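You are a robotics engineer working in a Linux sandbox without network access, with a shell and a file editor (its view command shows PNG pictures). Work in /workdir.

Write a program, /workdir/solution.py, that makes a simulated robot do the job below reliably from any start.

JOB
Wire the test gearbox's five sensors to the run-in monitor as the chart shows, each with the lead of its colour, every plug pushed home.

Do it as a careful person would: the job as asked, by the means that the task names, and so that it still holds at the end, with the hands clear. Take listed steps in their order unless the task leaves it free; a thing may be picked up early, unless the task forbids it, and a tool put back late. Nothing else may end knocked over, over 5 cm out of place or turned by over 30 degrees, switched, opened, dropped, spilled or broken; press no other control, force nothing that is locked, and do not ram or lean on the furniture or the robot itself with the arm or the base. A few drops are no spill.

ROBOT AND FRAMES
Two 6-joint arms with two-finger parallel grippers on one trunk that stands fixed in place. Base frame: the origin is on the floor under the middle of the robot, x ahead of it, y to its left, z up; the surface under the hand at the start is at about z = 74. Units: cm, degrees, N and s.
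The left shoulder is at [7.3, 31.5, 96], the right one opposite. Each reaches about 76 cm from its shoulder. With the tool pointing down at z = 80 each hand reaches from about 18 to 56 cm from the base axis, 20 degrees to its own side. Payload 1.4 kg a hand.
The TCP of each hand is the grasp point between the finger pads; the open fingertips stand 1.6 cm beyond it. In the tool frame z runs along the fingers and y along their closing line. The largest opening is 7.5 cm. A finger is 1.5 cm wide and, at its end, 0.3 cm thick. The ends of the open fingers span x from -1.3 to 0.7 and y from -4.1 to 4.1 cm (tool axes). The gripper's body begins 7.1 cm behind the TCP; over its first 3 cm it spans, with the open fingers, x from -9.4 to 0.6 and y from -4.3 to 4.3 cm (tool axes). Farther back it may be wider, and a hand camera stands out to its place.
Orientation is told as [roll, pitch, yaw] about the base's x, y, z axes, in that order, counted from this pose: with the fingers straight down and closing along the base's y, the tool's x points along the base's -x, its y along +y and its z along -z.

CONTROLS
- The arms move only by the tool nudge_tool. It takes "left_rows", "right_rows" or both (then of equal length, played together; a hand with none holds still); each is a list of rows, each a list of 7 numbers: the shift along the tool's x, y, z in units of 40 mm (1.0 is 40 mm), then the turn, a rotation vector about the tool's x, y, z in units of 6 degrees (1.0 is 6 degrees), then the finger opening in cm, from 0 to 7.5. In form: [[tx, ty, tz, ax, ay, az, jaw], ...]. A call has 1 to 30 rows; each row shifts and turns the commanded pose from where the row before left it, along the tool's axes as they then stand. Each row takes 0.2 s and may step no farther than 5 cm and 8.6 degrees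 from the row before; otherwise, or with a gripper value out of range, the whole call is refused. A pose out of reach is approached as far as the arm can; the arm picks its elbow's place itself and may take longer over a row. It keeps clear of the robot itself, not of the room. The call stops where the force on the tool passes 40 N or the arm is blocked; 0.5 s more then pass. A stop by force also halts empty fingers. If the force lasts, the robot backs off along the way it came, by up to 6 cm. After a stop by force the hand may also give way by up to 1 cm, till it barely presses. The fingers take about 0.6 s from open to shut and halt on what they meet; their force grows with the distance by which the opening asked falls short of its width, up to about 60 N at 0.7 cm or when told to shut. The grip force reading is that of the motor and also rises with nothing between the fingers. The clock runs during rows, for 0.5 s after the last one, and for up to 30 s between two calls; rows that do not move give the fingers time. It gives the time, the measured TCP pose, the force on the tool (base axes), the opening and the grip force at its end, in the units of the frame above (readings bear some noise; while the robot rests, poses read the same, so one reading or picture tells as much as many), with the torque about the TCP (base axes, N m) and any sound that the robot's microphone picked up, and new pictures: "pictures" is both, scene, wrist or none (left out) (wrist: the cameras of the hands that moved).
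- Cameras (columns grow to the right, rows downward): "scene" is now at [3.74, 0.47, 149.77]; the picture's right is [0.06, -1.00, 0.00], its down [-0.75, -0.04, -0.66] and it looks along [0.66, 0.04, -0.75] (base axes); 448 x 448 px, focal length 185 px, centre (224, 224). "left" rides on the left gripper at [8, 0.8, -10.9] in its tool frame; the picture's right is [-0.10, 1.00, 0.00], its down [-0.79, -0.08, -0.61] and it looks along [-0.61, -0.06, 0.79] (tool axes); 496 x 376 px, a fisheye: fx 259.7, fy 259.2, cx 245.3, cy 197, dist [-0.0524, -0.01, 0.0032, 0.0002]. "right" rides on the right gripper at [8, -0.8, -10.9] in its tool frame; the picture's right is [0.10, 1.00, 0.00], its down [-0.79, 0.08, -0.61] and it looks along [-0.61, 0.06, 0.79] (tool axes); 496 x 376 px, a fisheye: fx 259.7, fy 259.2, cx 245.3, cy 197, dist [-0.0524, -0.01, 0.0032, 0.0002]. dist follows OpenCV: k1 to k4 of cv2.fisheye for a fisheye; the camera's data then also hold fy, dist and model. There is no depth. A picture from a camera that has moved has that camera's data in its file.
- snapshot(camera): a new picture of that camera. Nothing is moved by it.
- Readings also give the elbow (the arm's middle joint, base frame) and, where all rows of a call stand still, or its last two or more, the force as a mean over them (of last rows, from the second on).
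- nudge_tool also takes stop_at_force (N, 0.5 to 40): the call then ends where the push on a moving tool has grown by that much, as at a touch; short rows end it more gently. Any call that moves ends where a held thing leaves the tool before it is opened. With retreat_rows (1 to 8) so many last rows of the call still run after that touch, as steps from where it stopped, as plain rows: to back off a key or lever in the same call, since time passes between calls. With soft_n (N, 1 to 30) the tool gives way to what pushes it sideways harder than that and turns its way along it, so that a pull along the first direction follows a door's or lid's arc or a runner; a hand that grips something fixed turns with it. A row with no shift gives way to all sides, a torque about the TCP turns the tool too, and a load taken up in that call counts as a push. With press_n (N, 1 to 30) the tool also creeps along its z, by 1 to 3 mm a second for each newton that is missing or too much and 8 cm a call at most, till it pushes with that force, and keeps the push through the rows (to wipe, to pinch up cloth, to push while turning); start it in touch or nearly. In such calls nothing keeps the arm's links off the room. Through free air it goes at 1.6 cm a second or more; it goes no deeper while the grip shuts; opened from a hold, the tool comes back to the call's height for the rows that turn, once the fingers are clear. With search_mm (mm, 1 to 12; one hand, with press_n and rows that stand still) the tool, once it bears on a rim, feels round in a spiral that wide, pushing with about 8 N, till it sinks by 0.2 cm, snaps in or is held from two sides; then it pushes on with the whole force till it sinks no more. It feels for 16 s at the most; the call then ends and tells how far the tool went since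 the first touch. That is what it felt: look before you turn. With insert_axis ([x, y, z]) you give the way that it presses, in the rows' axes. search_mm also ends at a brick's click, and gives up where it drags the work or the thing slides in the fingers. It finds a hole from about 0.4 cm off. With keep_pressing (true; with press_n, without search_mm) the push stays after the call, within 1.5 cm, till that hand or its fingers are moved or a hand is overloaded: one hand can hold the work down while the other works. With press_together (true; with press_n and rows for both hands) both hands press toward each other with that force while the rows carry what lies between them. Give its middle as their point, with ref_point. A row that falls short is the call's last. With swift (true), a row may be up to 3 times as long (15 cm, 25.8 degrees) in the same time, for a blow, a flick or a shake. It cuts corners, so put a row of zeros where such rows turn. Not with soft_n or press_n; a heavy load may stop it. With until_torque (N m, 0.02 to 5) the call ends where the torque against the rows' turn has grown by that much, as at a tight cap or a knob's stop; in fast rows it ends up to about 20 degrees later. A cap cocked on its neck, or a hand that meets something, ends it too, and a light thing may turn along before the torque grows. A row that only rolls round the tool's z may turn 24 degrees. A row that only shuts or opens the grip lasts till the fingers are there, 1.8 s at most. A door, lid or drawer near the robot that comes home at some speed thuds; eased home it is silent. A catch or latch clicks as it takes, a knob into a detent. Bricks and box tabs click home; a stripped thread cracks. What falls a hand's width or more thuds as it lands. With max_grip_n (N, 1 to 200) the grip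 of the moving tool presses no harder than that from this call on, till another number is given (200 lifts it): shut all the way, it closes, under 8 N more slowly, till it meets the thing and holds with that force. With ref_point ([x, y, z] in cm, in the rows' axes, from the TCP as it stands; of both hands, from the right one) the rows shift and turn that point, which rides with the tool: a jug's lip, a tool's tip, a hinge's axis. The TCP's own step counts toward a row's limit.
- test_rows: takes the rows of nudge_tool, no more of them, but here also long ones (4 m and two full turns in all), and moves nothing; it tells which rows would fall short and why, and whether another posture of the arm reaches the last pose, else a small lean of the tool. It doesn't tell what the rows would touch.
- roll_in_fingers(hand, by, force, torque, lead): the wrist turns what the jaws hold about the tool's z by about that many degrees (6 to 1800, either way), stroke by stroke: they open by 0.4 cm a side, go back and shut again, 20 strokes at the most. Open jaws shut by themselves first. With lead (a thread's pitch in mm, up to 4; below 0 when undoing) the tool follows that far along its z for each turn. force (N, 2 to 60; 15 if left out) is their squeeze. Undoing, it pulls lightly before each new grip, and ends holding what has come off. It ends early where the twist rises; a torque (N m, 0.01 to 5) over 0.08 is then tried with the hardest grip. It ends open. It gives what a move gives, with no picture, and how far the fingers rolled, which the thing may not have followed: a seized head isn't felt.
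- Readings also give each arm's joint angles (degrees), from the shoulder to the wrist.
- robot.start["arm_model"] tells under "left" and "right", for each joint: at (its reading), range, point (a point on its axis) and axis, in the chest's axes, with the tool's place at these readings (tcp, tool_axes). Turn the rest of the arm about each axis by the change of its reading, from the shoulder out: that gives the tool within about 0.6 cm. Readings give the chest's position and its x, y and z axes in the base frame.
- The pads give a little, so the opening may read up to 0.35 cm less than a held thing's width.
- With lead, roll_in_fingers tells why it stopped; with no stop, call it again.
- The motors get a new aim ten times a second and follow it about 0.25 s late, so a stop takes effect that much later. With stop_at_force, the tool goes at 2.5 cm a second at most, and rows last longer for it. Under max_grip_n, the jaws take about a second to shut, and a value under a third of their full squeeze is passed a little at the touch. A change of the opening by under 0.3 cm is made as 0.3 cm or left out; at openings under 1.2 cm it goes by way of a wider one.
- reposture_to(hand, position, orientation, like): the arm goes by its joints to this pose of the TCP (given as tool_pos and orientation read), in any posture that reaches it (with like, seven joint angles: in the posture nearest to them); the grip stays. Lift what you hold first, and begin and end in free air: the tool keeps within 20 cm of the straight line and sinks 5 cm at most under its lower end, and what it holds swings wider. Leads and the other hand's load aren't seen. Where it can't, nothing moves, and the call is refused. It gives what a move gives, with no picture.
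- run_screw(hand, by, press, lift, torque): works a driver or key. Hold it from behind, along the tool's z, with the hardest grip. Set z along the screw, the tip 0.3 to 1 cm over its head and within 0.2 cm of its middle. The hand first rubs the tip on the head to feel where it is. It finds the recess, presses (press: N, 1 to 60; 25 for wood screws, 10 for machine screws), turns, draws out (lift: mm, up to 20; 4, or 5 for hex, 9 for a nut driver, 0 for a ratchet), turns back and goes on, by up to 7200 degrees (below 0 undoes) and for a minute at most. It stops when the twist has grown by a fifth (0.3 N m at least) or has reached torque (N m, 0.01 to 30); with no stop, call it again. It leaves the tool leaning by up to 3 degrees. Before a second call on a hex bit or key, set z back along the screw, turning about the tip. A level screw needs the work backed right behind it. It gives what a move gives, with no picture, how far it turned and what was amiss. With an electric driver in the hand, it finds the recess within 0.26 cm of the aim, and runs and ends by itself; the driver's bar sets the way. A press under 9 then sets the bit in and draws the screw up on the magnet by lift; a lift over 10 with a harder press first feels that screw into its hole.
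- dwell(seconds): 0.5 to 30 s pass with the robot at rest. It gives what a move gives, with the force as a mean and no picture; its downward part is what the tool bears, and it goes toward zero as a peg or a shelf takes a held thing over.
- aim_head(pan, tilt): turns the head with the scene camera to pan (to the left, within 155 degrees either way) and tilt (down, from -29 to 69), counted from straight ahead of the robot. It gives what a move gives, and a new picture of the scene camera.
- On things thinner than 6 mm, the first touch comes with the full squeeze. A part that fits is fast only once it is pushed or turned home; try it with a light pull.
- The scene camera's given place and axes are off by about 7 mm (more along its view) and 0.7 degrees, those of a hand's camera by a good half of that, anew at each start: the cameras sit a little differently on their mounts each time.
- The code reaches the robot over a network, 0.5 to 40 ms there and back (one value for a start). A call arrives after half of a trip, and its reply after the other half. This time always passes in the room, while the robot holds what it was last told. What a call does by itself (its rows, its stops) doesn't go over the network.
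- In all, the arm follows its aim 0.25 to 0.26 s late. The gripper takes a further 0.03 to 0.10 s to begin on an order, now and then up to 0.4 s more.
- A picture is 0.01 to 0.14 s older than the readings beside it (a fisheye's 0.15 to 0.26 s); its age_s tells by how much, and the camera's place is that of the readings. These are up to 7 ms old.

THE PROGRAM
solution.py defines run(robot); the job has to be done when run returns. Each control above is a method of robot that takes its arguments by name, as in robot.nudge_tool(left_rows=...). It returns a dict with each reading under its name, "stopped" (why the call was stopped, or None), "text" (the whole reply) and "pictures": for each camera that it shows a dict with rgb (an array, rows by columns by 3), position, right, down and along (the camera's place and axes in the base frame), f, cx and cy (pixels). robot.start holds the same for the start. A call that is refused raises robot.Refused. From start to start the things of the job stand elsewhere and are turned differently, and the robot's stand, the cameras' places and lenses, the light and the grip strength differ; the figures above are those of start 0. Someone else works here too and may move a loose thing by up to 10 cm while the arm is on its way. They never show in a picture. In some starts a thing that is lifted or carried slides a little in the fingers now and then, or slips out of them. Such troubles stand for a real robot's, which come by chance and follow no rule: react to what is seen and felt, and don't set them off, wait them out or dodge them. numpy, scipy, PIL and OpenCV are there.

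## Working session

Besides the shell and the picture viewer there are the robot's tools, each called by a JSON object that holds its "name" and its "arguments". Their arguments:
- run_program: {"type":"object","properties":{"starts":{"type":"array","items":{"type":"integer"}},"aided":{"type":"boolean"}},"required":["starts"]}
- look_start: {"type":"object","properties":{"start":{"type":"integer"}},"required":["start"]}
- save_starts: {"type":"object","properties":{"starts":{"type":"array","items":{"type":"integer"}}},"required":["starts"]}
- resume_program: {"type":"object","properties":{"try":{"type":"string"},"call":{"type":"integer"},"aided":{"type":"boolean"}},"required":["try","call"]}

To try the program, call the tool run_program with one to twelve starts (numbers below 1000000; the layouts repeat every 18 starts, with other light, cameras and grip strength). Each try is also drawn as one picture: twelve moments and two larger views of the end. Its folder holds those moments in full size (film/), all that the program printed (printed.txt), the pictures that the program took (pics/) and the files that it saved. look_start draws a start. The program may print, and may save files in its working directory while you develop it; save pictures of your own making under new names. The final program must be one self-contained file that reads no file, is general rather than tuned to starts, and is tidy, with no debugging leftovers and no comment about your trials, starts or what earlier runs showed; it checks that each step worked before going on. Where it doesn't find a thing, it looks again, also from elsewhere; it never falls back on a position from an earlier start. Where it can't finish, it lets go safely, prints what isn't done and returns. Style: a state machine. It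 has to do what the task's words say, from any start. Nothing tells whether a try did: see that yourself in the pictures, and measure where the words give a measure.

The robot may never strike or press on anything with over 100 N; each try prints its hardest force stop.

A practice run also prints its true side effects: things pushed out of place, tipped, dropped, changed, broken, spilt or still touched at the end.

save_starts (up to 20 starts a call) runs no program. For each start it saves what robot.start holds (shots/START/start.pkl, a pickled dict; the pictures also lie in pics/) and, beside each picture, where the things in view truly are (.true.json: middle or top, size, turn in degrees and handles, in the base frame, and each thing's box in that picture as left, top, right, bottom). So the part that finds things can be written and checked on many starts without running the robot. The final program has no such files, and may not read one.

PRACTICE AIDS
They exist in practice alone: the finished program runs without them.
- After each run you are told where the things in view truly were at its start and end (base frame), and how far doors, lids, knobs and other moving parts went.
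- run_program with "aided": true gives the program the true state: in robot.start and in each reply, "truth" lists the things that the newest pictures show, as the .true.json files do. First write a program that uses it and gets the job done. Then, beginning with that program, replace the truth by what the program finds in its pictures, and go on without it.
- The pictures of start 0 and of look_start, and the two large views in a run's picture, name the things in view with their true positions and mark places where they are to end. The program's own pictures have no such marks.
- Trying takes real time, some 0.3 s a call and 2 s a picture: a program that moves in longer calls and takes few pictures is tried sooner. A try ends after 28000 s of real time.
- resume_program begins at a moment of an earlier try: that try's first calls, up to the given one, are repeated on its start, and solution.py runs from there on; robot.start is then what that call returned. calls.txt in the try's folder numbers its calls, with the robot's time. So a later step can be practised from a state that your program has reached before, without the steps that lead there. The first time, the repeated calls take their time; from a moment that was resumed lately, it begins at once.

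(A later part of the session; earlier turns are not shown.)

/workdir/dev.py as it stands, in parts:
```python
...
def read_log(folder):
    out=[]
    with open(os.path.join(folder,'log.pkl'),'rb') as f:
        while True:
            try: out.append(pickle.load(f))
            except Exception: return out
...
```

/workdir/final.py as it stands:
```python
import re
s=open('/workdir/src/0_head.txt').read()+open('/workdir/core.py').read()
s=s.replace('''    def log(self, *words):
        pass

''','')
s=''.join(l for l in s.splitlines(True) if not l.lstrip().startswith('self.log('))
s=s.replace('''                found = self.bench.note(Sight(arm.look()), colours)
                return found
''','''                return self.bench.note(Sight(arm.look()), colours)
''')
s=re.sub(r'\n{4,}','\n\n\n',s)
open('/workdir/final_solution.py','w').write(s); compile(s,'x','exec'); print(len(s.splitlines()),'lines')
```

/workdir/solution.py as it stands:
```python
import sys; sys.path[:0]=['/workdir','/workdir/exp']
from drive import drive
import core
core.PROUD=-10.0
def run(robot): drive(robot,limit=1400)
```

{"name": "run_program", "arguments": {"starts": [102,103,104,105,106,107,90,91,92,93], "aided": true}}

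```text
start 102: the program ran to its end; ended at 1724 s after 760 calls; force stops 1, the hardest at 40 N; side effects: none; picture: runs/053_start102/film.png
truly, at the start (base frame, cm): yellow lead middle [64.2, -44.1, 74.3]; yellow plug middle [50.4, -32.5, 74.7], turned -123.0 degrees; yellow plug middle [47.8, -36.5, 74.7], turned -123.0 degrees; red lead middle [55.0, 44.0, 74.3]; red plug middle [38.3, 50.6, 74.7], turned -104.0 degrees; red plug middle [37.1, 45.9, 74.7], turned -104.0 degrees; blue lead middle [55.7, -35.1, 74.6]; blue plug middle [39.1, -40.8, 74.7], turned -66.0 degrees; blue plug middle [41.1, -45.2, 74.7], turned -66.0 degrees; green lead middle [49.5, 35.0, 74.4]; green plug middle [39.8, 28.4, 74.7], turned -106.0 degrees; green plug middle [38.4, 23.8, 74.7], turned -106.0 degrees; white lead middle [53.3, 57.3, 74.3]; white plug middle [35.6, 61.0, 74.7], turned -94.0 degrees; white plug middle [35.3, 56.3, 74.7], turned -94.0 degrees
truly, at the end (base frame, cm): yellow lead middle [37.8, 7.8, 77.1]; yellow plug middle [48.0, -13.4, 79.0], turned -90.0 degrees; yellow plug middle [48.0, 27.8, 79.0], turned -35.0 degrees; red lead middle [33.7, 6.1, 77.1]; red plug middle [48.0, -8.2, 79.0], turned -90.0 degrees; red plug middle [48.0, 22.6, 79.0], turned 91.0 degrees; blue lead middle [33.4, -2.1, 77.3]; blue plug middle [48.0, 17.2, 79.0], turned 90.0 degrees; blue plug middle [48.0, -18.6, 79.0], turned -90.0 degrees; green lead middle [42.3, -1.3, 75.7]; green plug middle [48.0, -3.0, 79.0], turned -90.0 degrees; green plug middle [48.0, 11.6, 79.0], turned 90.0 degrees; white lead middle [35.1, -4.3, 76.9]; white plug middle [48.0, 6.0, 79.0], turned -90.0 degrees; white plug middle [48.0, -23.8, 79.0], turned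 -90.0 degrees
418 white, push: stopped in row 18 (left hand): the force on the tool passed its limit at 40 N (the readings are f
760 All five leads are wired as the chart shows.
760 END None 10 {'yellow': 2, 'red': 1, 'blue': 1, 'green': 2, 'white': 1, None: 0} 760 calls 2932 s 66 cpu

start 103: the program ran to its end; ended at 1730 s after 757 calls; force stops 1, the hardest at 40 N; side effects: none; picture: runs/053_start103/film.png
truly, at the start (base frame, cm): yellow lead middle [54.0, -37.7, 74.3]; yellow plug middle [36.3, -34.0, 74.7], turned -94.0 degrees; yellow plug middle [36.0, -38.8, 74.7], turned -94.0 degrees; red lead middle [62.9, 47.8, 74.3]; red plug middle [45.3, 51.7, 74.7], turned -95.0 degrees; red plug middle [44.9, 46.9, 74.7], turned -95.0 degrees; blue lead middle [55.8, -47.5, 74.3]; blue plug middle [37.7, -47.5, 74.7], turned -82.0 degrees; blue plug middle [38.4, -52.3, 74.7], turned -82.0 degrees; green lead middle [61.9, 37.4, 74.3]; green plug middle [44.4, 40.1, 74.7], turned -98.0 degrees; green plug middle [43.7, 35.3, 74.7], turned -98.0 degrees; white lead middle [52.3, 55.4, 74.3]; white plug middle [34.4, 58.2, 74.7], turned -91.0 degrees; white plug middle [34.3, 53.4, 74.7], turned -91.0 degrees
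truly, at the end (base frame, cm): yellow lead middle [35.1, 6.9, 76.1]; yellow plug middle [48.0, 27.8, 79.0], turned -100.0 degrees; yellow plug middle [48.0, -13.4, 79.0], turned -90.0 degrees; red lead middle [32.5, 7.6, 75.9]; red plug middle [48.0, -8.2, 79.0], turned -90.0 degrees; red plug middle [48.0, 22.6, 79.0], turned 90.0 degrees; blue lead middle [33.2, -0.4, 76.1]; blue plug middle [48.0, 17.2, 79.0], turned 75.0 degrees; blue plug middle [48.0, -18.6, 79.0], turned -90.0 degrees; green lead middle [31.4, 7.6, 76.5]; green plug middle [48.0, 11.6, 79.0], turned -90.0 degrees; green plug middle [48.0, -3.0, 79.0], turned -150.0 degrees; white lead middle [34.6, -9.1, 76.7]; white plug middle [48.0, 6.0, 79.0], turned -90.0 degrees; white plug middle [48.0, -23.8, 79.0], turned 90.0 degrees
412 white, push: stopped in row 17 (left hand): the force on the tool passed its limit at 40 N (the readings are f
757 All five leads are wired as the chart shows.
757 END None 10 {'yellow': 1, 'red': 1, 'blue': 1, 'green': 1, 'white': 1, None: 0} 757 calls 2995 s 66 cpu

start 104: the program ran to its end; ended at 1624 s after 716 calls; force stops 1, the hardest at 40 N; side effects: none; picture: runs/053_start104/film.png
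truly, at the start (base frame, cm): yellow lead middle [54.5, -38.2, 74.3]; yellow plug middle [38.2, -30.6, 74.7], turned -107.0 degrees; yellow plug middle [36.7, -35.2, 74.7], turned -107.0 degrees; red lead middle [64.6, 36.4, 74.3]; red plug middle [50.5, 47.6, 74.7], turned -121.0 degrees; red plug middle [48.0, 43.5, 74.7], turned -121.0 degrees; blue lead middle [62.8, -38.6, 74.3]; blue plug middle [46.9, -43.7, 74.7], turned -69.0 degrees; blue plug middle [48.7, -48.2, 74.7], turned -69.0 degrees; green lead middle [55.5, 35.3, 75.1]; green plug middle [40.5, 31.2, 74.7], turned -95.0 degrees; green plug middle [40.1, 26.4, 74.7], turned -95.0 degrees; white lead middle [51.2, 47.3, 74.3]; white plug middle [35.8, 56.7, 74.7], turned -114.0 degrees; white plug middle [33.9, 52.3, 74.7], turned -114.0 degrees
truly, at the end (base frame, cm): yellow lead middle [34.7, 7.6, 76.1]; yellow plug middle [48.0, -13.4, 79.0], turned 90.0 degrees; yellow plug middle [48.0, 27.8, 79.0], turned 90.0 degrees; red lead middle [32.3, 7.8, 75.6]; red plug middle [48.0, -8.2, 79.0], turned -1.0 degrees; red plug middle [48.0, 22.6, 79.0], turned 90.0 degrees; blue lead middle [33.7, -2.6, 77.0]; blue plug middle [48.0, 17.2, 79.0], turned 90.0 degrees; blue plug middle [48.0, -18.6, 79.0], turned -101.0 degrees; green lead middle [35.7, 8.3, 75.9]; green plug middle [48.0, 11.6, 79.0], turned 90.0 degrees; green plug middle [48.0, -3.0, 79.0], turned -89.0 degrees; white lead middle [34.9, -8.9, 76.0]; white plug middle [48.0, 6.0, 79.0], turned 90.0 degrees; white plug middle [48.0, -23.8, 79.0], turned 90.0 degrees
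282 white, push: stopped in row 23 (left hand): the force on the tool passed its limit at 40 N (the readings are f
716 All five leads are wired as the chart shows.
716 END None 10 {'yellow': 1, 'red': 1, 'blue': 1, 'green': 1, 'white': 0, None: 0} 716 calls 2824 s 60 cpu

start 105: the program ran to its end; ended at 1724 s after 749 calls; force stops 0; side effects: none; picture: runs/053_start105/film.png
truly, at the start (base frame, cm): yellow lead middle [52.2, -40.6, 74.3]; yellow plug middle [37.3, -30.4, 74.7], turned -117.0 degrees; yellow plug middle [35.2, -34.6, 74.7], turned -117.0 degrees; red lead middle [61.7, 34.3, 74.3]; red plug middle [44.0, 37.6, 74.7], turned -93.0 degrees; red plug middle [43.8, 32.8, 74.7], turned -93.0 degrees; blue lead middle [54.4, -39.0, 74.5]; blue plug middle [36.7, -41.8, 74.7], turned -71.0 degrees; blue plug middle [38.3, -46.4, 74.7], turned -71.0 degrees; green lead middle [52.1, 35.6, 74.8]; green plug middle [36.5, 28.0, 74.7], turned -63.0 degrees; green plug middle [38.7, 23.7, 74.7], turned -63.0 degrees; white lead middle [52.5, 45.6, 74.3]; white plug middle [34.7, 48.4, 74.7], turned -91.0 degrees; white plug middle [34.6, 43.6, 74.7], turned -91.0 degrees
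truly, at the end (base frame, cm): yellow lead middle [36.1, 1.6, 76.9]; yellow plug middle [48.0, 22.8, 79.0], turned 90.0 degrees; yellow plug middle [48.0, -18.4, 79.0], turned -168.0 degrees; red lead middle [32.3, 1.8, 76.4]; red plug middle [48.0, -13.2, 79.0], turned -90.0 degrees; red plug middle [48.0, 17.6, 79.0], turned 90.0 degrees; blue lead middle [33.2, -6.3, 76.4]; blue plug middle [48.0, 12.2, 79.0], turned 90.0 degrees; blue plug middle [48.0, -23.6, 79.0], turned 166.0 degrees; green lead middle [31.1, -0.6, 75.1]; green plug middle [48.0, 6.6, 79.0], turned -90.0 degrees; green plug middle [48.0, -8.0, 79.0], turned -90.0 degrees; white lead middle [32.4, -14.2, 75.7]; white plug middle [48.0, 1.0, 79.0], turned -90.0 degrees; white plug middle [48.0, -28.8, 79.0], turned -74.0 degrees
557 yellow, firm_up: stopped in row 2 (left hand): the held thing left the tool; the commanded pose is now the mea
749 All five leads are wired as the chart shows.
749 END None 10 {'yellow': 2, 'red': 2, 'blue': 1, 'green': 1, 'white': 1, None: 0} 749 calls 2966 s 69 cpu

start 106: the program ran to its end; ended at 1607 s after 711 calls; force stops 2, the hardest at 44 N; side effects: none; picture: runs/053_start106/film.png
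truly, at the start (base frame, cm): yellow lead middle [57.2, -27.0, 74.3]; yellow plug middle [39.1, -26.7, 74.7], turned -78.0 degrees; yellow plug middle [40.1, -31.4, 74.7], turned -78.0 degrees; red lead middle [57.2, 60.6, 74.3]; red plug middle [40.9, 52.8, 74.7], turned -57.0 degrees; red plug middle [43.5, 48.8, 74.7], turned -57.0 degrees; blue lead middle [59.7, -35.7, 74.3]; blue plug middle [41.7, -35.5, 74.7], turned -83.0 degrees; blue plug middle [42.3, -40.3, 74.7], turned -83.0 degrees; green lead middle [48.7, 38.8, 74.3]; green plug middle [38.7, 32.8, 74.7], turned -108.0 degrees; green plug middle [37.2, 28.3, 74.7], turned -108.0 degrees; white lead middle [50.8, 58.3, 74.7]; white plug middle [33.6, 60.9, 74.7], turned -98.0 degrees; white plug middle [32.9, 56.1, 74.7], turned -98.0 degrees
truly, at the end (base frame, cm): yellow lead middle [34.4, 12.2, 76.3]; yellow plug middle [48.0, -8.4, 79.0], turned 90.0 degrees; yellow plug middle [48.0, 32.8, 79.0], turned 90.0 degrees; red lead middle [33.7, 13.5, 79.2]; red plug middle [48.0, -3.2, 79.0], turned 133.0 degrees; red plug middle [48.0, 27.6, 79.0], turned 83.0 degrees; blue lead middle [33.8, 7.1, 76.5]; blue plug middle [48.0, 22.2, 79.0], turned -90.0 degrees; blue plug middle [48.0, -13.6, 79.0], turned -81.0 degrees; green lead middle [35.8, 12.4, 76.0]; green plug middle [48.0, 16.6, 79.0], turned 90.0 degrees; green plug middle [48.0, 2.0, 79.0], turned -90.0 degrees; white lead middle [34.9, -4.0, 77.5]; white plug middle [48.0, 11.0, 79.0], turned 56.0 degrees; white plug middle [48.0, -18.8, 79.0], turned 90.0 degrees
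360 red, push: stopped in row 18 (left hand): the force on the tool passed its limit at 40 N (the readings are fro
559 blue, push: stopped in row 19 (left hand): the force on the tool passed its limit at 44 N (the readings are fr
711 All five leads are wired as the chart shows.
711 END None 10 {'yellow': 1, 'red': 1, 'blue': 1, 'green': 1, 'white': 0, None: 0} 711 calls 2958 s 62 cpu

start 107: the program ran to its end; ended at 1609 s after 712 calls; force stops 1, the hardest at 40 N; side effects: none; picture: runs/053_start107/film.png
truly, at the start (base frame, cm): yellow lead middle [58.2, -33.1, 74.3]; yellow plug middle [41.2, -34.0, 74.7], turned -40.0 degrees; yellow plug middle [44.5, -35.1, 74.7], turned -47.0 degrees; red lead middle [51.5, 43.3, 74.4]; red plug middle [34.0, 49.6, 74.7], turned -101.0 degrees; red plug middle [34.1, 44.7, 74.7], turned -103.0 degrees; blue lead middle [56.5, -46.3, 74.3]; blue plug middle [38.5, -47.8, 74.7], turned -78.0 degrees; blue plug middle [39.5, -52.5, 74.7], turned -78.0 degrees; green lead middle [52.4, 43.3, 74.4]; green plug middle [36.2, 34.1, 74.7], turned -62.0 degrees; green plug middle [40.0, 31.4, 74.7], turned -54.0 degrees; white lead middle [62.4, 54.2, 74.4]; white plug middle [44.6, 58.1, 74.7], turned -94.0 degrees; white plug middle [44.6, 53.2, 74.7], turned -99.0 degrees
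truly, at the end (base frame, cm): yellow lead middle [35.4, 8.4, 77.4]; yellow plug middle [48.0, -13.4, 79.0], turned 90.0 degrees; yellow plug middle [48.0, 27.8, 79.0], turned 69.0 degrees; red lead middle [32.3, 7.2, 75.7]; red plug middle [48.0, -8.2, 79.0], turned 90.0 degrees; red plug middle [48.0, 22.6, 79.0], turned 90.0 degrees; blue lead middle [35.2, -1.2, 77.0]; blue plug middle [48.0, -18.6, 79.0], turned -90.0 degrees; blue plug middle [48.0, 17.2, 79.0], turned -90.0 degrees; green lead middle [32.7, -0.5, 75.8]; green plug middle [48.0, -3.0, 79.0], turned -90.0 degrees; green plug middle [48.0, 11.6, 79.0], turned -90.0 degrees; white lead middle [34.8, -8.1, 76.9]; white plug middle [48.0, 6.0, 79.0], turned -90.0 degrees; white plug middle [48.0, -23.8, 79.0], turned 89.0 degrees
301 white, push: stopped in row 24 (left hand): the force on the tool passed its limit at 40 N (the readings are f
712 All five leads are wired as the chart shows.
712 END None 10 {'yellow': 1, 'red': 0, 'blue': 1, 'green': 1, 'white': 1, None: 0} 712 calls 2932 s 61 cpu

start 90: the program ran to its end; ended at 1780 s after 777 calls; force stops 1, the hardest at 40 N; side effects: none; picture: runs/053_start90/film.png
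truly, at the start (base frame, cm): yellow lead middle [55.6, -32.2, 74.3]; yellow plug middle [37.6, -28.8, 74.7], turned -81.0 degrees; yellow plug middle [38.4, -33.5, 74.7], turned -81.0 degrees; red lead middle [65.4, 47.9, 74.3]; red plug middle [47.8, 51.6, 74.7], turned -94.0 degrees; red plug middle [47.4, 46.8, 74.7], turned -94.0 degrees; blue lead middle [52.2, -49.5, 74.3]; blue plug middle [35.9, -41.8, 74.7], turned -108.0 degrees; blue plug middle [34.4, -46.4, 74.7], turned -108.0 degrees; green lead middle [52.2, 36.1, 74.3]; green plug middle [35.5, 40.1, 74.7], turned -109.0 degrees; green plug middle [33.9, 35.6, 74.7], turned -109.0 degrees; white lead middle [54.3, 56.7, 74.3]; white plug middle [36.5, 59.9, 74.7], turned -92.0 degrees; white plug middle [36.3, 55.1, 74.7], turned -92.0 degrees
truly, at the end (base frame, cm): yellow lead middle [38.9, 6.9, 76.7]; yellow plug middle [48.0, 27.8, 79.0], turned 90.0 degrees; yellow plug middle [48.0, -13.4, 79.0], turned 90.0 degrees; red lead middle [36.0, 7.0, 77.9]; red plug middle [48.0, -8.2, 79.0], turned -90.0 degrees; red plug middle [48.0, 22.6, 79.0], turned 90.0 degrees; blue lead middle [33.1, -0.7, 76.3]; blue plug middle [48.0, 17.2, 79.0], turned -90.0 degrees; blue plug middle [48.0, -18.6, 79.0], turned -90.0 degrees; green lead middle [31.2, 4.3, 76.5]; green plug middle [48.0, -3.0, 79.0], turned -90.0 degrees; green plug middle [48.0, 11.6, 79.0], turned 90.0 degrees; white lead middle [34.9, -8.5, 77.0]; white plug middle [48.0, 6.0, 79.0], turned -90.0 degrees; white plug middle [48.0, -23.8, 79.0], turned 90.0 degrees
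217 white, push: stopped in row 24 (left hand): the force on the tool passed its limit at 40 N (the readings are f
777 All five leads are wired as the chart shows.
777 END None 10 {'yellow': 1, 'red': 1, 'blue': 1, 'green': 1, 'white': 1, None: 0} 777 calls 3047 s 67 cpu

start 91: the program ran to its end; ended at 1610 s after 723 calls; force stops 1, the hardest at 40 N; side effects: none; picture: runs/053_start91/film.png
truly, at the start (base frame, cm): yellow lead middle [53.6, -40.5, 74.4]; yellow plug middle [38.2, -31.1, 74.7], turned -113.0 degrees; yellow plug middle [36.2, -35.6, 74.7], turned -110.0 degrees; red lead middle [59.6, 42.7, 74.4]; red plug middle [42.9, 50.0, 74.7], turned -108.0 degrees; red plug middle [42.0, 45.3, 74.7], turned -106.0 degrees; blue lead middle [65.0, -46.9, 74.3]; blue plug middle [47.2, -47.5, 74.7], turned -89.0 degrees; blue plug middle [47.6, -51.4, 74.7], turned -81.0 degrees; green lead middle [57.9, 34.9, 75.2]; green plug middle [42.4, 33.5, 74.7], turned -102.0 degrees; green plug middle [41.4, 28.8, 74.7], turned -103.0 degrees; white lead middle [51.8, 47.1, 74.3]; white plug middle [35.2, 54.1, 74.7], turned -105.0 degrees; white plug middle [33.9, 49.5, 74.7], turned -105.0 degrees
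truly, at the end (base frame, cm): yellow lead middle [35.5, 8.6, 76.6]; yellow plug middle [48.0, -13.4, 79.0], turned 90.0 degrees; yellow plug middle [48.0, 27.8, 79.0], turned 70.0 degrees; red lead middle [32.6, 7.0, 76.2]; red plug middle [48.0, -8.2, 79.0], turned -90.0 degrees; red plug middle [48.0, 22.6, 79.0], turned 90.0 degrees; blue lead middle [35.8, -1.3, 77.3]; blue plug middle [48.0, -18.6, 79.0], turned -90.0 degrees; blue plug middle [48.0, 17.2, 79.0], turned -90.0 degrees; green lead middle [35.7, 1.0, 76.2]; green plug middle [48.0, -3.0, 79.0], turned -89.0 degrees; green plug middle [48.0, 11.6, 79.0], turned 90.0 degrees; white lead middle [34.3, -7.6, 76.9]; white plug middle [48.0, 6.0, 79.0], turned -134.0 degrees; white plug middle [48.0, -23.8, 79.0], turned -59.0 degrees
461 white, push: stopped in row 24 (left hand): the force on the tool passed its limit at 40 N (the readings are f
723 All five leads are wired as the chart shows.
723 END None 10 {'yellow': 1, 'red': 1, 'blue': 0, 'green': 1, 'white': 1, None: 0} 723 calls 2918 s 59 cpu

start 92: the program ran to its end; ended at 1871 s after 815 calls; force stops 0; side effects: none; picture: runs/053_start92/film.png
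truly, at the start (base frame, cm): yellow lead middle [47.7, -24.0, 80.4]; yellow plug middle [34.7, -20.5, 74.7], turned -89.0 degrees; yellow plug middle [34.8, -25.3, 74.7], turned -89.0 degrees; red lead middle [67.6, 47.7, 74.3]; red plug middle [51.0, 52.1, 74.8], turned -101.0 degrees; red plug middle [50.1, 47.4, 74.7], turned -101.0 degrees; blue lead middle [58.4, -34.7, 74.3]; blue plug middle [41.6, -41.3, 74.7], turned -61.0 degrees; blue plug middle [44.0, -45.5, 74.7], turned -61.0 degrees; green lead middle [53.7, 35.9, 74.3]; green plug middle [43.6, 30.8, 74.7], turned -113.0 degrees; green plug middle [41.7, 26.4, 74.7], turned -113.0 degrees; white lead middle [53.2, 54.2, 74.3]; white plug middle [38.3, 57.3, 74.7], turned -125.0 degrees; white plug middle [35.6, 53.4, 74.7], turned -125.0 degrees
truly, at the end (base frame, cm): yellow lead middle [37.0, 8.5, 75.5]; yellow plug middle [48.0, 27.8, 79.0], turned -116.0 degrees; yellow plug middle [48.0, -13.4, 79.0], turned 90.0 degrees; red lead middle [32.6, 8.9, 76.0]; red plug middle [48.0, -8.2, 79.0], turned -90.0 degrees; red plug middle [48.0, 22.6, 79.0], turned 90.0 degrees; blue lead middle [35.0, -0.9, 76.8]; blue plug middle [48.0, -18.6, 79.0], turned 90.0 degrees; blue plug middle [48.0, 17.2, 79.0], turned -89.0 degrees; green lead middle [41.0, 3.2, 76.1]; green plug middle [48.0, 11.6, 79.0], turned -90.0 degrees; green plug middle [48.0, -3.0, 79.0], turned -58.0 degrees; white lead middle [36.9, -8.9, 76.9]; white plug middle [48.0, -23.8, 79.0], turned -90.0 degrees; white plug middle [48.0, 6.0, 79.0], turned 90.0 degrees
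132 green, take_plug: the plug cannot be gripped as it lies
143 green, take_plug: the plug cannot be gripped as it lies
159 green, take_plug: the fingers did not shut on the plug alone
404 red, take_plug: the fingers did not shut on the plug alone
815 All five leads are wired as the chart shows.
815 END None 10 {'yellow': 1, 'red': 2, 'blue': 1, 'green': 7, 'white': 0, None: 0} 815 calls 3180 s 69 cpu

start 93: the program ran to its end; ended at 1850 s after 808 calls; force stops 0; side effects: none; picture: runs/053_start93/film.png
truly, at the start (base frame, cm): yellow lead middle [49.0, -31.2, 80.9]; yellow plug middle [35.9, -34.3, 74.7], turned -66.0 degrees; yellow plug middle [37.8, -38.7, 74.7], turned -66.0 degrees; red lead middle [53.1, 35.0, 74.4]; red plug middle [38.1, 44.3, 74.7], turned -115.0 degrees; red plug middle [35.4, 40.1, 74.7], turned -111.0 degrees; blue lead middle [56.3, -44.3, 74.3]; blue plug middle [38.6, -47.8, 74.7], turned -71.0 degrees; blue plug middle [40.1, -52.4, 74.7], turned -71.0 degrees; green lead middle [64.4, 36.9, 74.4]; green plug middle [46.4, 36.9, 74.8], turned -88.0 degrees; green plug middle [47.0, 32.2, 74.7], turned -86.0 degrees; white lead middle [64.8, 44.0, 74.4]; white plug middle [49.7, 52.5, 74.7], turned -110.0 degrees; white plug middle [46.6, 48.4, 74.7], turned -110.0 degrees
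truly, at the end (base frame, cm): yellow lead middle [36.7, 0.1, 76.0]; yellow plug middle [48.0, -18.4, 79.0], turned 90.0 degrees; yellow plug middle [48.0, 22.8, 79.0], turned 89.0 degrees; red lead middle [32.4, 2.1, 76.0]; red plug middle [48.0, -13.2, 79.0], turned -90.0 degrees; red plug middle [48.0, 17.6, 79.0], turned 90.0 degrees; blue lead middle [33.4, -5.6, 76.7]; blue plug middle [48.0, -23.6, 79.0], turned 90.0 degrees; blue plug middle [48.0, 12.2, 79.0], turned -90.0 degrees; green lead middle [31.0, 1.8, 75.7]; green plug middle [48.0, -8.0, 79.0], turned -141.0 degrees; green plug middle [48.0, 6.6, 79.0], turned 90.0 degrees; white lead middle [32.3, -14.3, 75.7]; white plug middle [48.0, 1.0, 79.0], turned 152.0 degrees; white plug middle [48.0, -28.8, 79.0], turned -90.0 degrees
66 yellow, lay_out: the plug slipped out
243 white, aim: the pin does not find its hole
808 All five leads are wired as the chart shows.
808 END None 10 {'yellow': 3, 'red': 1, 'blue': 1, 'green': 0, 'white': 4, None: 0} 808 calls 3130 s 75 cpu
```

```bash
cd /workdir; grep -h " compared " runs/053_*/dev.txt | awk '{print $4}' | python -c "
import sys,numpy as np
v=np.array([float(x) for x in sys.stdin if x.strip()!='None']); print(len(v),v.mean().round(3),v.std().round(3),(v<-0.11).sum())"
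python - <<'E'
import sys,glob; sys.path[:0]=['/workdir']
from dev import *
for run in sorted(glob.glob('runs/053_*')):
    print(run,[(n,r['heard']) for n,name,kw,r in read_log(run) if isinstance(r,dict) and r.get('heard') and r['heard']!='snap'])
E
rm -rf src_draft8; cp -r src src_draft8; python final.py; cp final_solution.py solution.py; cp solution.py final_v2.py; python -c "import solution; print('ok')"; diff final_v1.py solution.py; grep -n "self.log\|import " solution.py
```

```text
100 0.006 0.061 0
runs/053_start102 [(165, 'thud')]
runs/053_start103 []
runs/053_start104 []
runs/053_start105 []
runs/053_start106 []
runs/053_start107 []
runs/053_start90 []
runs/053_start91 []
runs/053_start92 [(175, 'pop')]
runs/053_start93 []
2039 lines
ok
1268a1269
> PROUD = 0.11
1301c1302,1303
<         self.inspected = set()
---
>         self.inspected = {}
>         self.firmed = set()
1578,1579c1580,1581
<     def look_at_socket(self):
<         """How far beyond home the plug in the current socket is, seen from above; raises if it is not there."""
---
>     def seen_depth(self, view):
>         """How far beyond home the plug in the current socket is in a view from above; raises if it is not there."""
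1582d1583
<         view = arm.look()
1594a1596,1608
>     def compared_depths(self, view):
>         """How much deeper each plug near the current socket sits than the others; the camera's own errors cancel out."""
>         sight, bench, depths = Sight(view), self.bench, {}
>         doubt = spread(0.5, 0.3, 0.15, 15.0, 1.0, 1.0)
>         for socket in bench.filled.keys() & range(self.socket - 2, self.socket + 3):
>             plug, _, share = max((trace_plug(sight, bench.filled[socket], bench.seated_pose(socket, -0.1, roll), doubt)
>                                   for roll in (0.0, 45.0)), key=lambda fit: fit[2])
>             middle, eye = apply(inverse(bench.seated_pose(socket)), [plug[:3, 3], view.pose[:3, 3]])
>             if share > 0.5:
>                 depths[socket] = middle[0] - middle[2] * (eye[0] - middle[0]) / (eye[2] - middle[2])
>         return {socket: depth - np.median([depths[other] for other in depths if other != socket])
>                 for socket, depth in depths.items() if len(depths) >= 3}
> 
1605c1619,1621
<         self.inspected.discard(self.socket)
---
>         self.inspected.pop(self.socket, None)
>         for depths in self.inspected.values():
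>             depths.pop(self.socket, None)
1608c1624
<         depth = self.look_at_socket()
---
>         depth = self.seen_depth(arm.look())
1614a1631
>         self.misses, self.sighted = 1, self.held
1890c1907
<     def push(self):
---
>     def push(self, forces=PUSHES):
1894c1911
<             for force in PUSHES:
---
>             for force in forces:
1931c1948
<         return "find_plug" if self.is_home(self.look_at_socket()) or self.pushes[self.socket] > 5 else "push_again"
---
>         return "find_plug" if self.is_home(self.seen_depth(arm.look())) or self.pushes[self.socket] > 5 else "push_again"
1935d1951
<         self.misses, self.sighted = 1, self.held
1937a1954,1959
>     def firm_up(self):
>         """Push once more on a plug that has snapped in, but has since been drawn back a little."""
>         self.firmed.add(self.socket)
>         self.grip_seated(self.nearest_wirer(self.socket))
>         return self.push(PUSHES[:4])
> 
1980,1981c2002,2003
<         """Look at every plug once more; one that is not home is taken up again."""
<         for socket in sorted(set(self.bench.filled) - self.inspected)[::int(self.arm.side)]:
---
>         """Look at every plug once more; one that is not home, or stands out from its neighbours, is pushed again."""
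>         for socket in sorted(self.bench.filled.keys() - self.inspected)[::int(self.arm.side)]:
1983c2005
<             self.inspected.add(socket)
---
>             self.inspected[socket] = {}
1986c2008,2009
<             if not self.is_home(self.look_at_socket()) and self.pushes[socket] <= 5:
---
>             view = self.arm.look()
>             if not self.is_home(self.seen_depth(view)) and self.pushes[socket] <= 5:
1987a2011,2016
>             self.inspected[socket] = self.compared_depths(view)
>         for socket in sorted(self.home - self.firmed):
>             depths = [depths[socket] for depths in self.inspected.values() if socket in depths]
>             if depths and np.median(depths) < -PROUD:
>                 self.socket, self.colour = socket, self.bench.filled[socket]
>                 return "firm_up"
8:import itertools
10:import cv2
11:import numpy as np
12:from scipy import ndimage
13:from scipy.spatial.transform import Rotation
```

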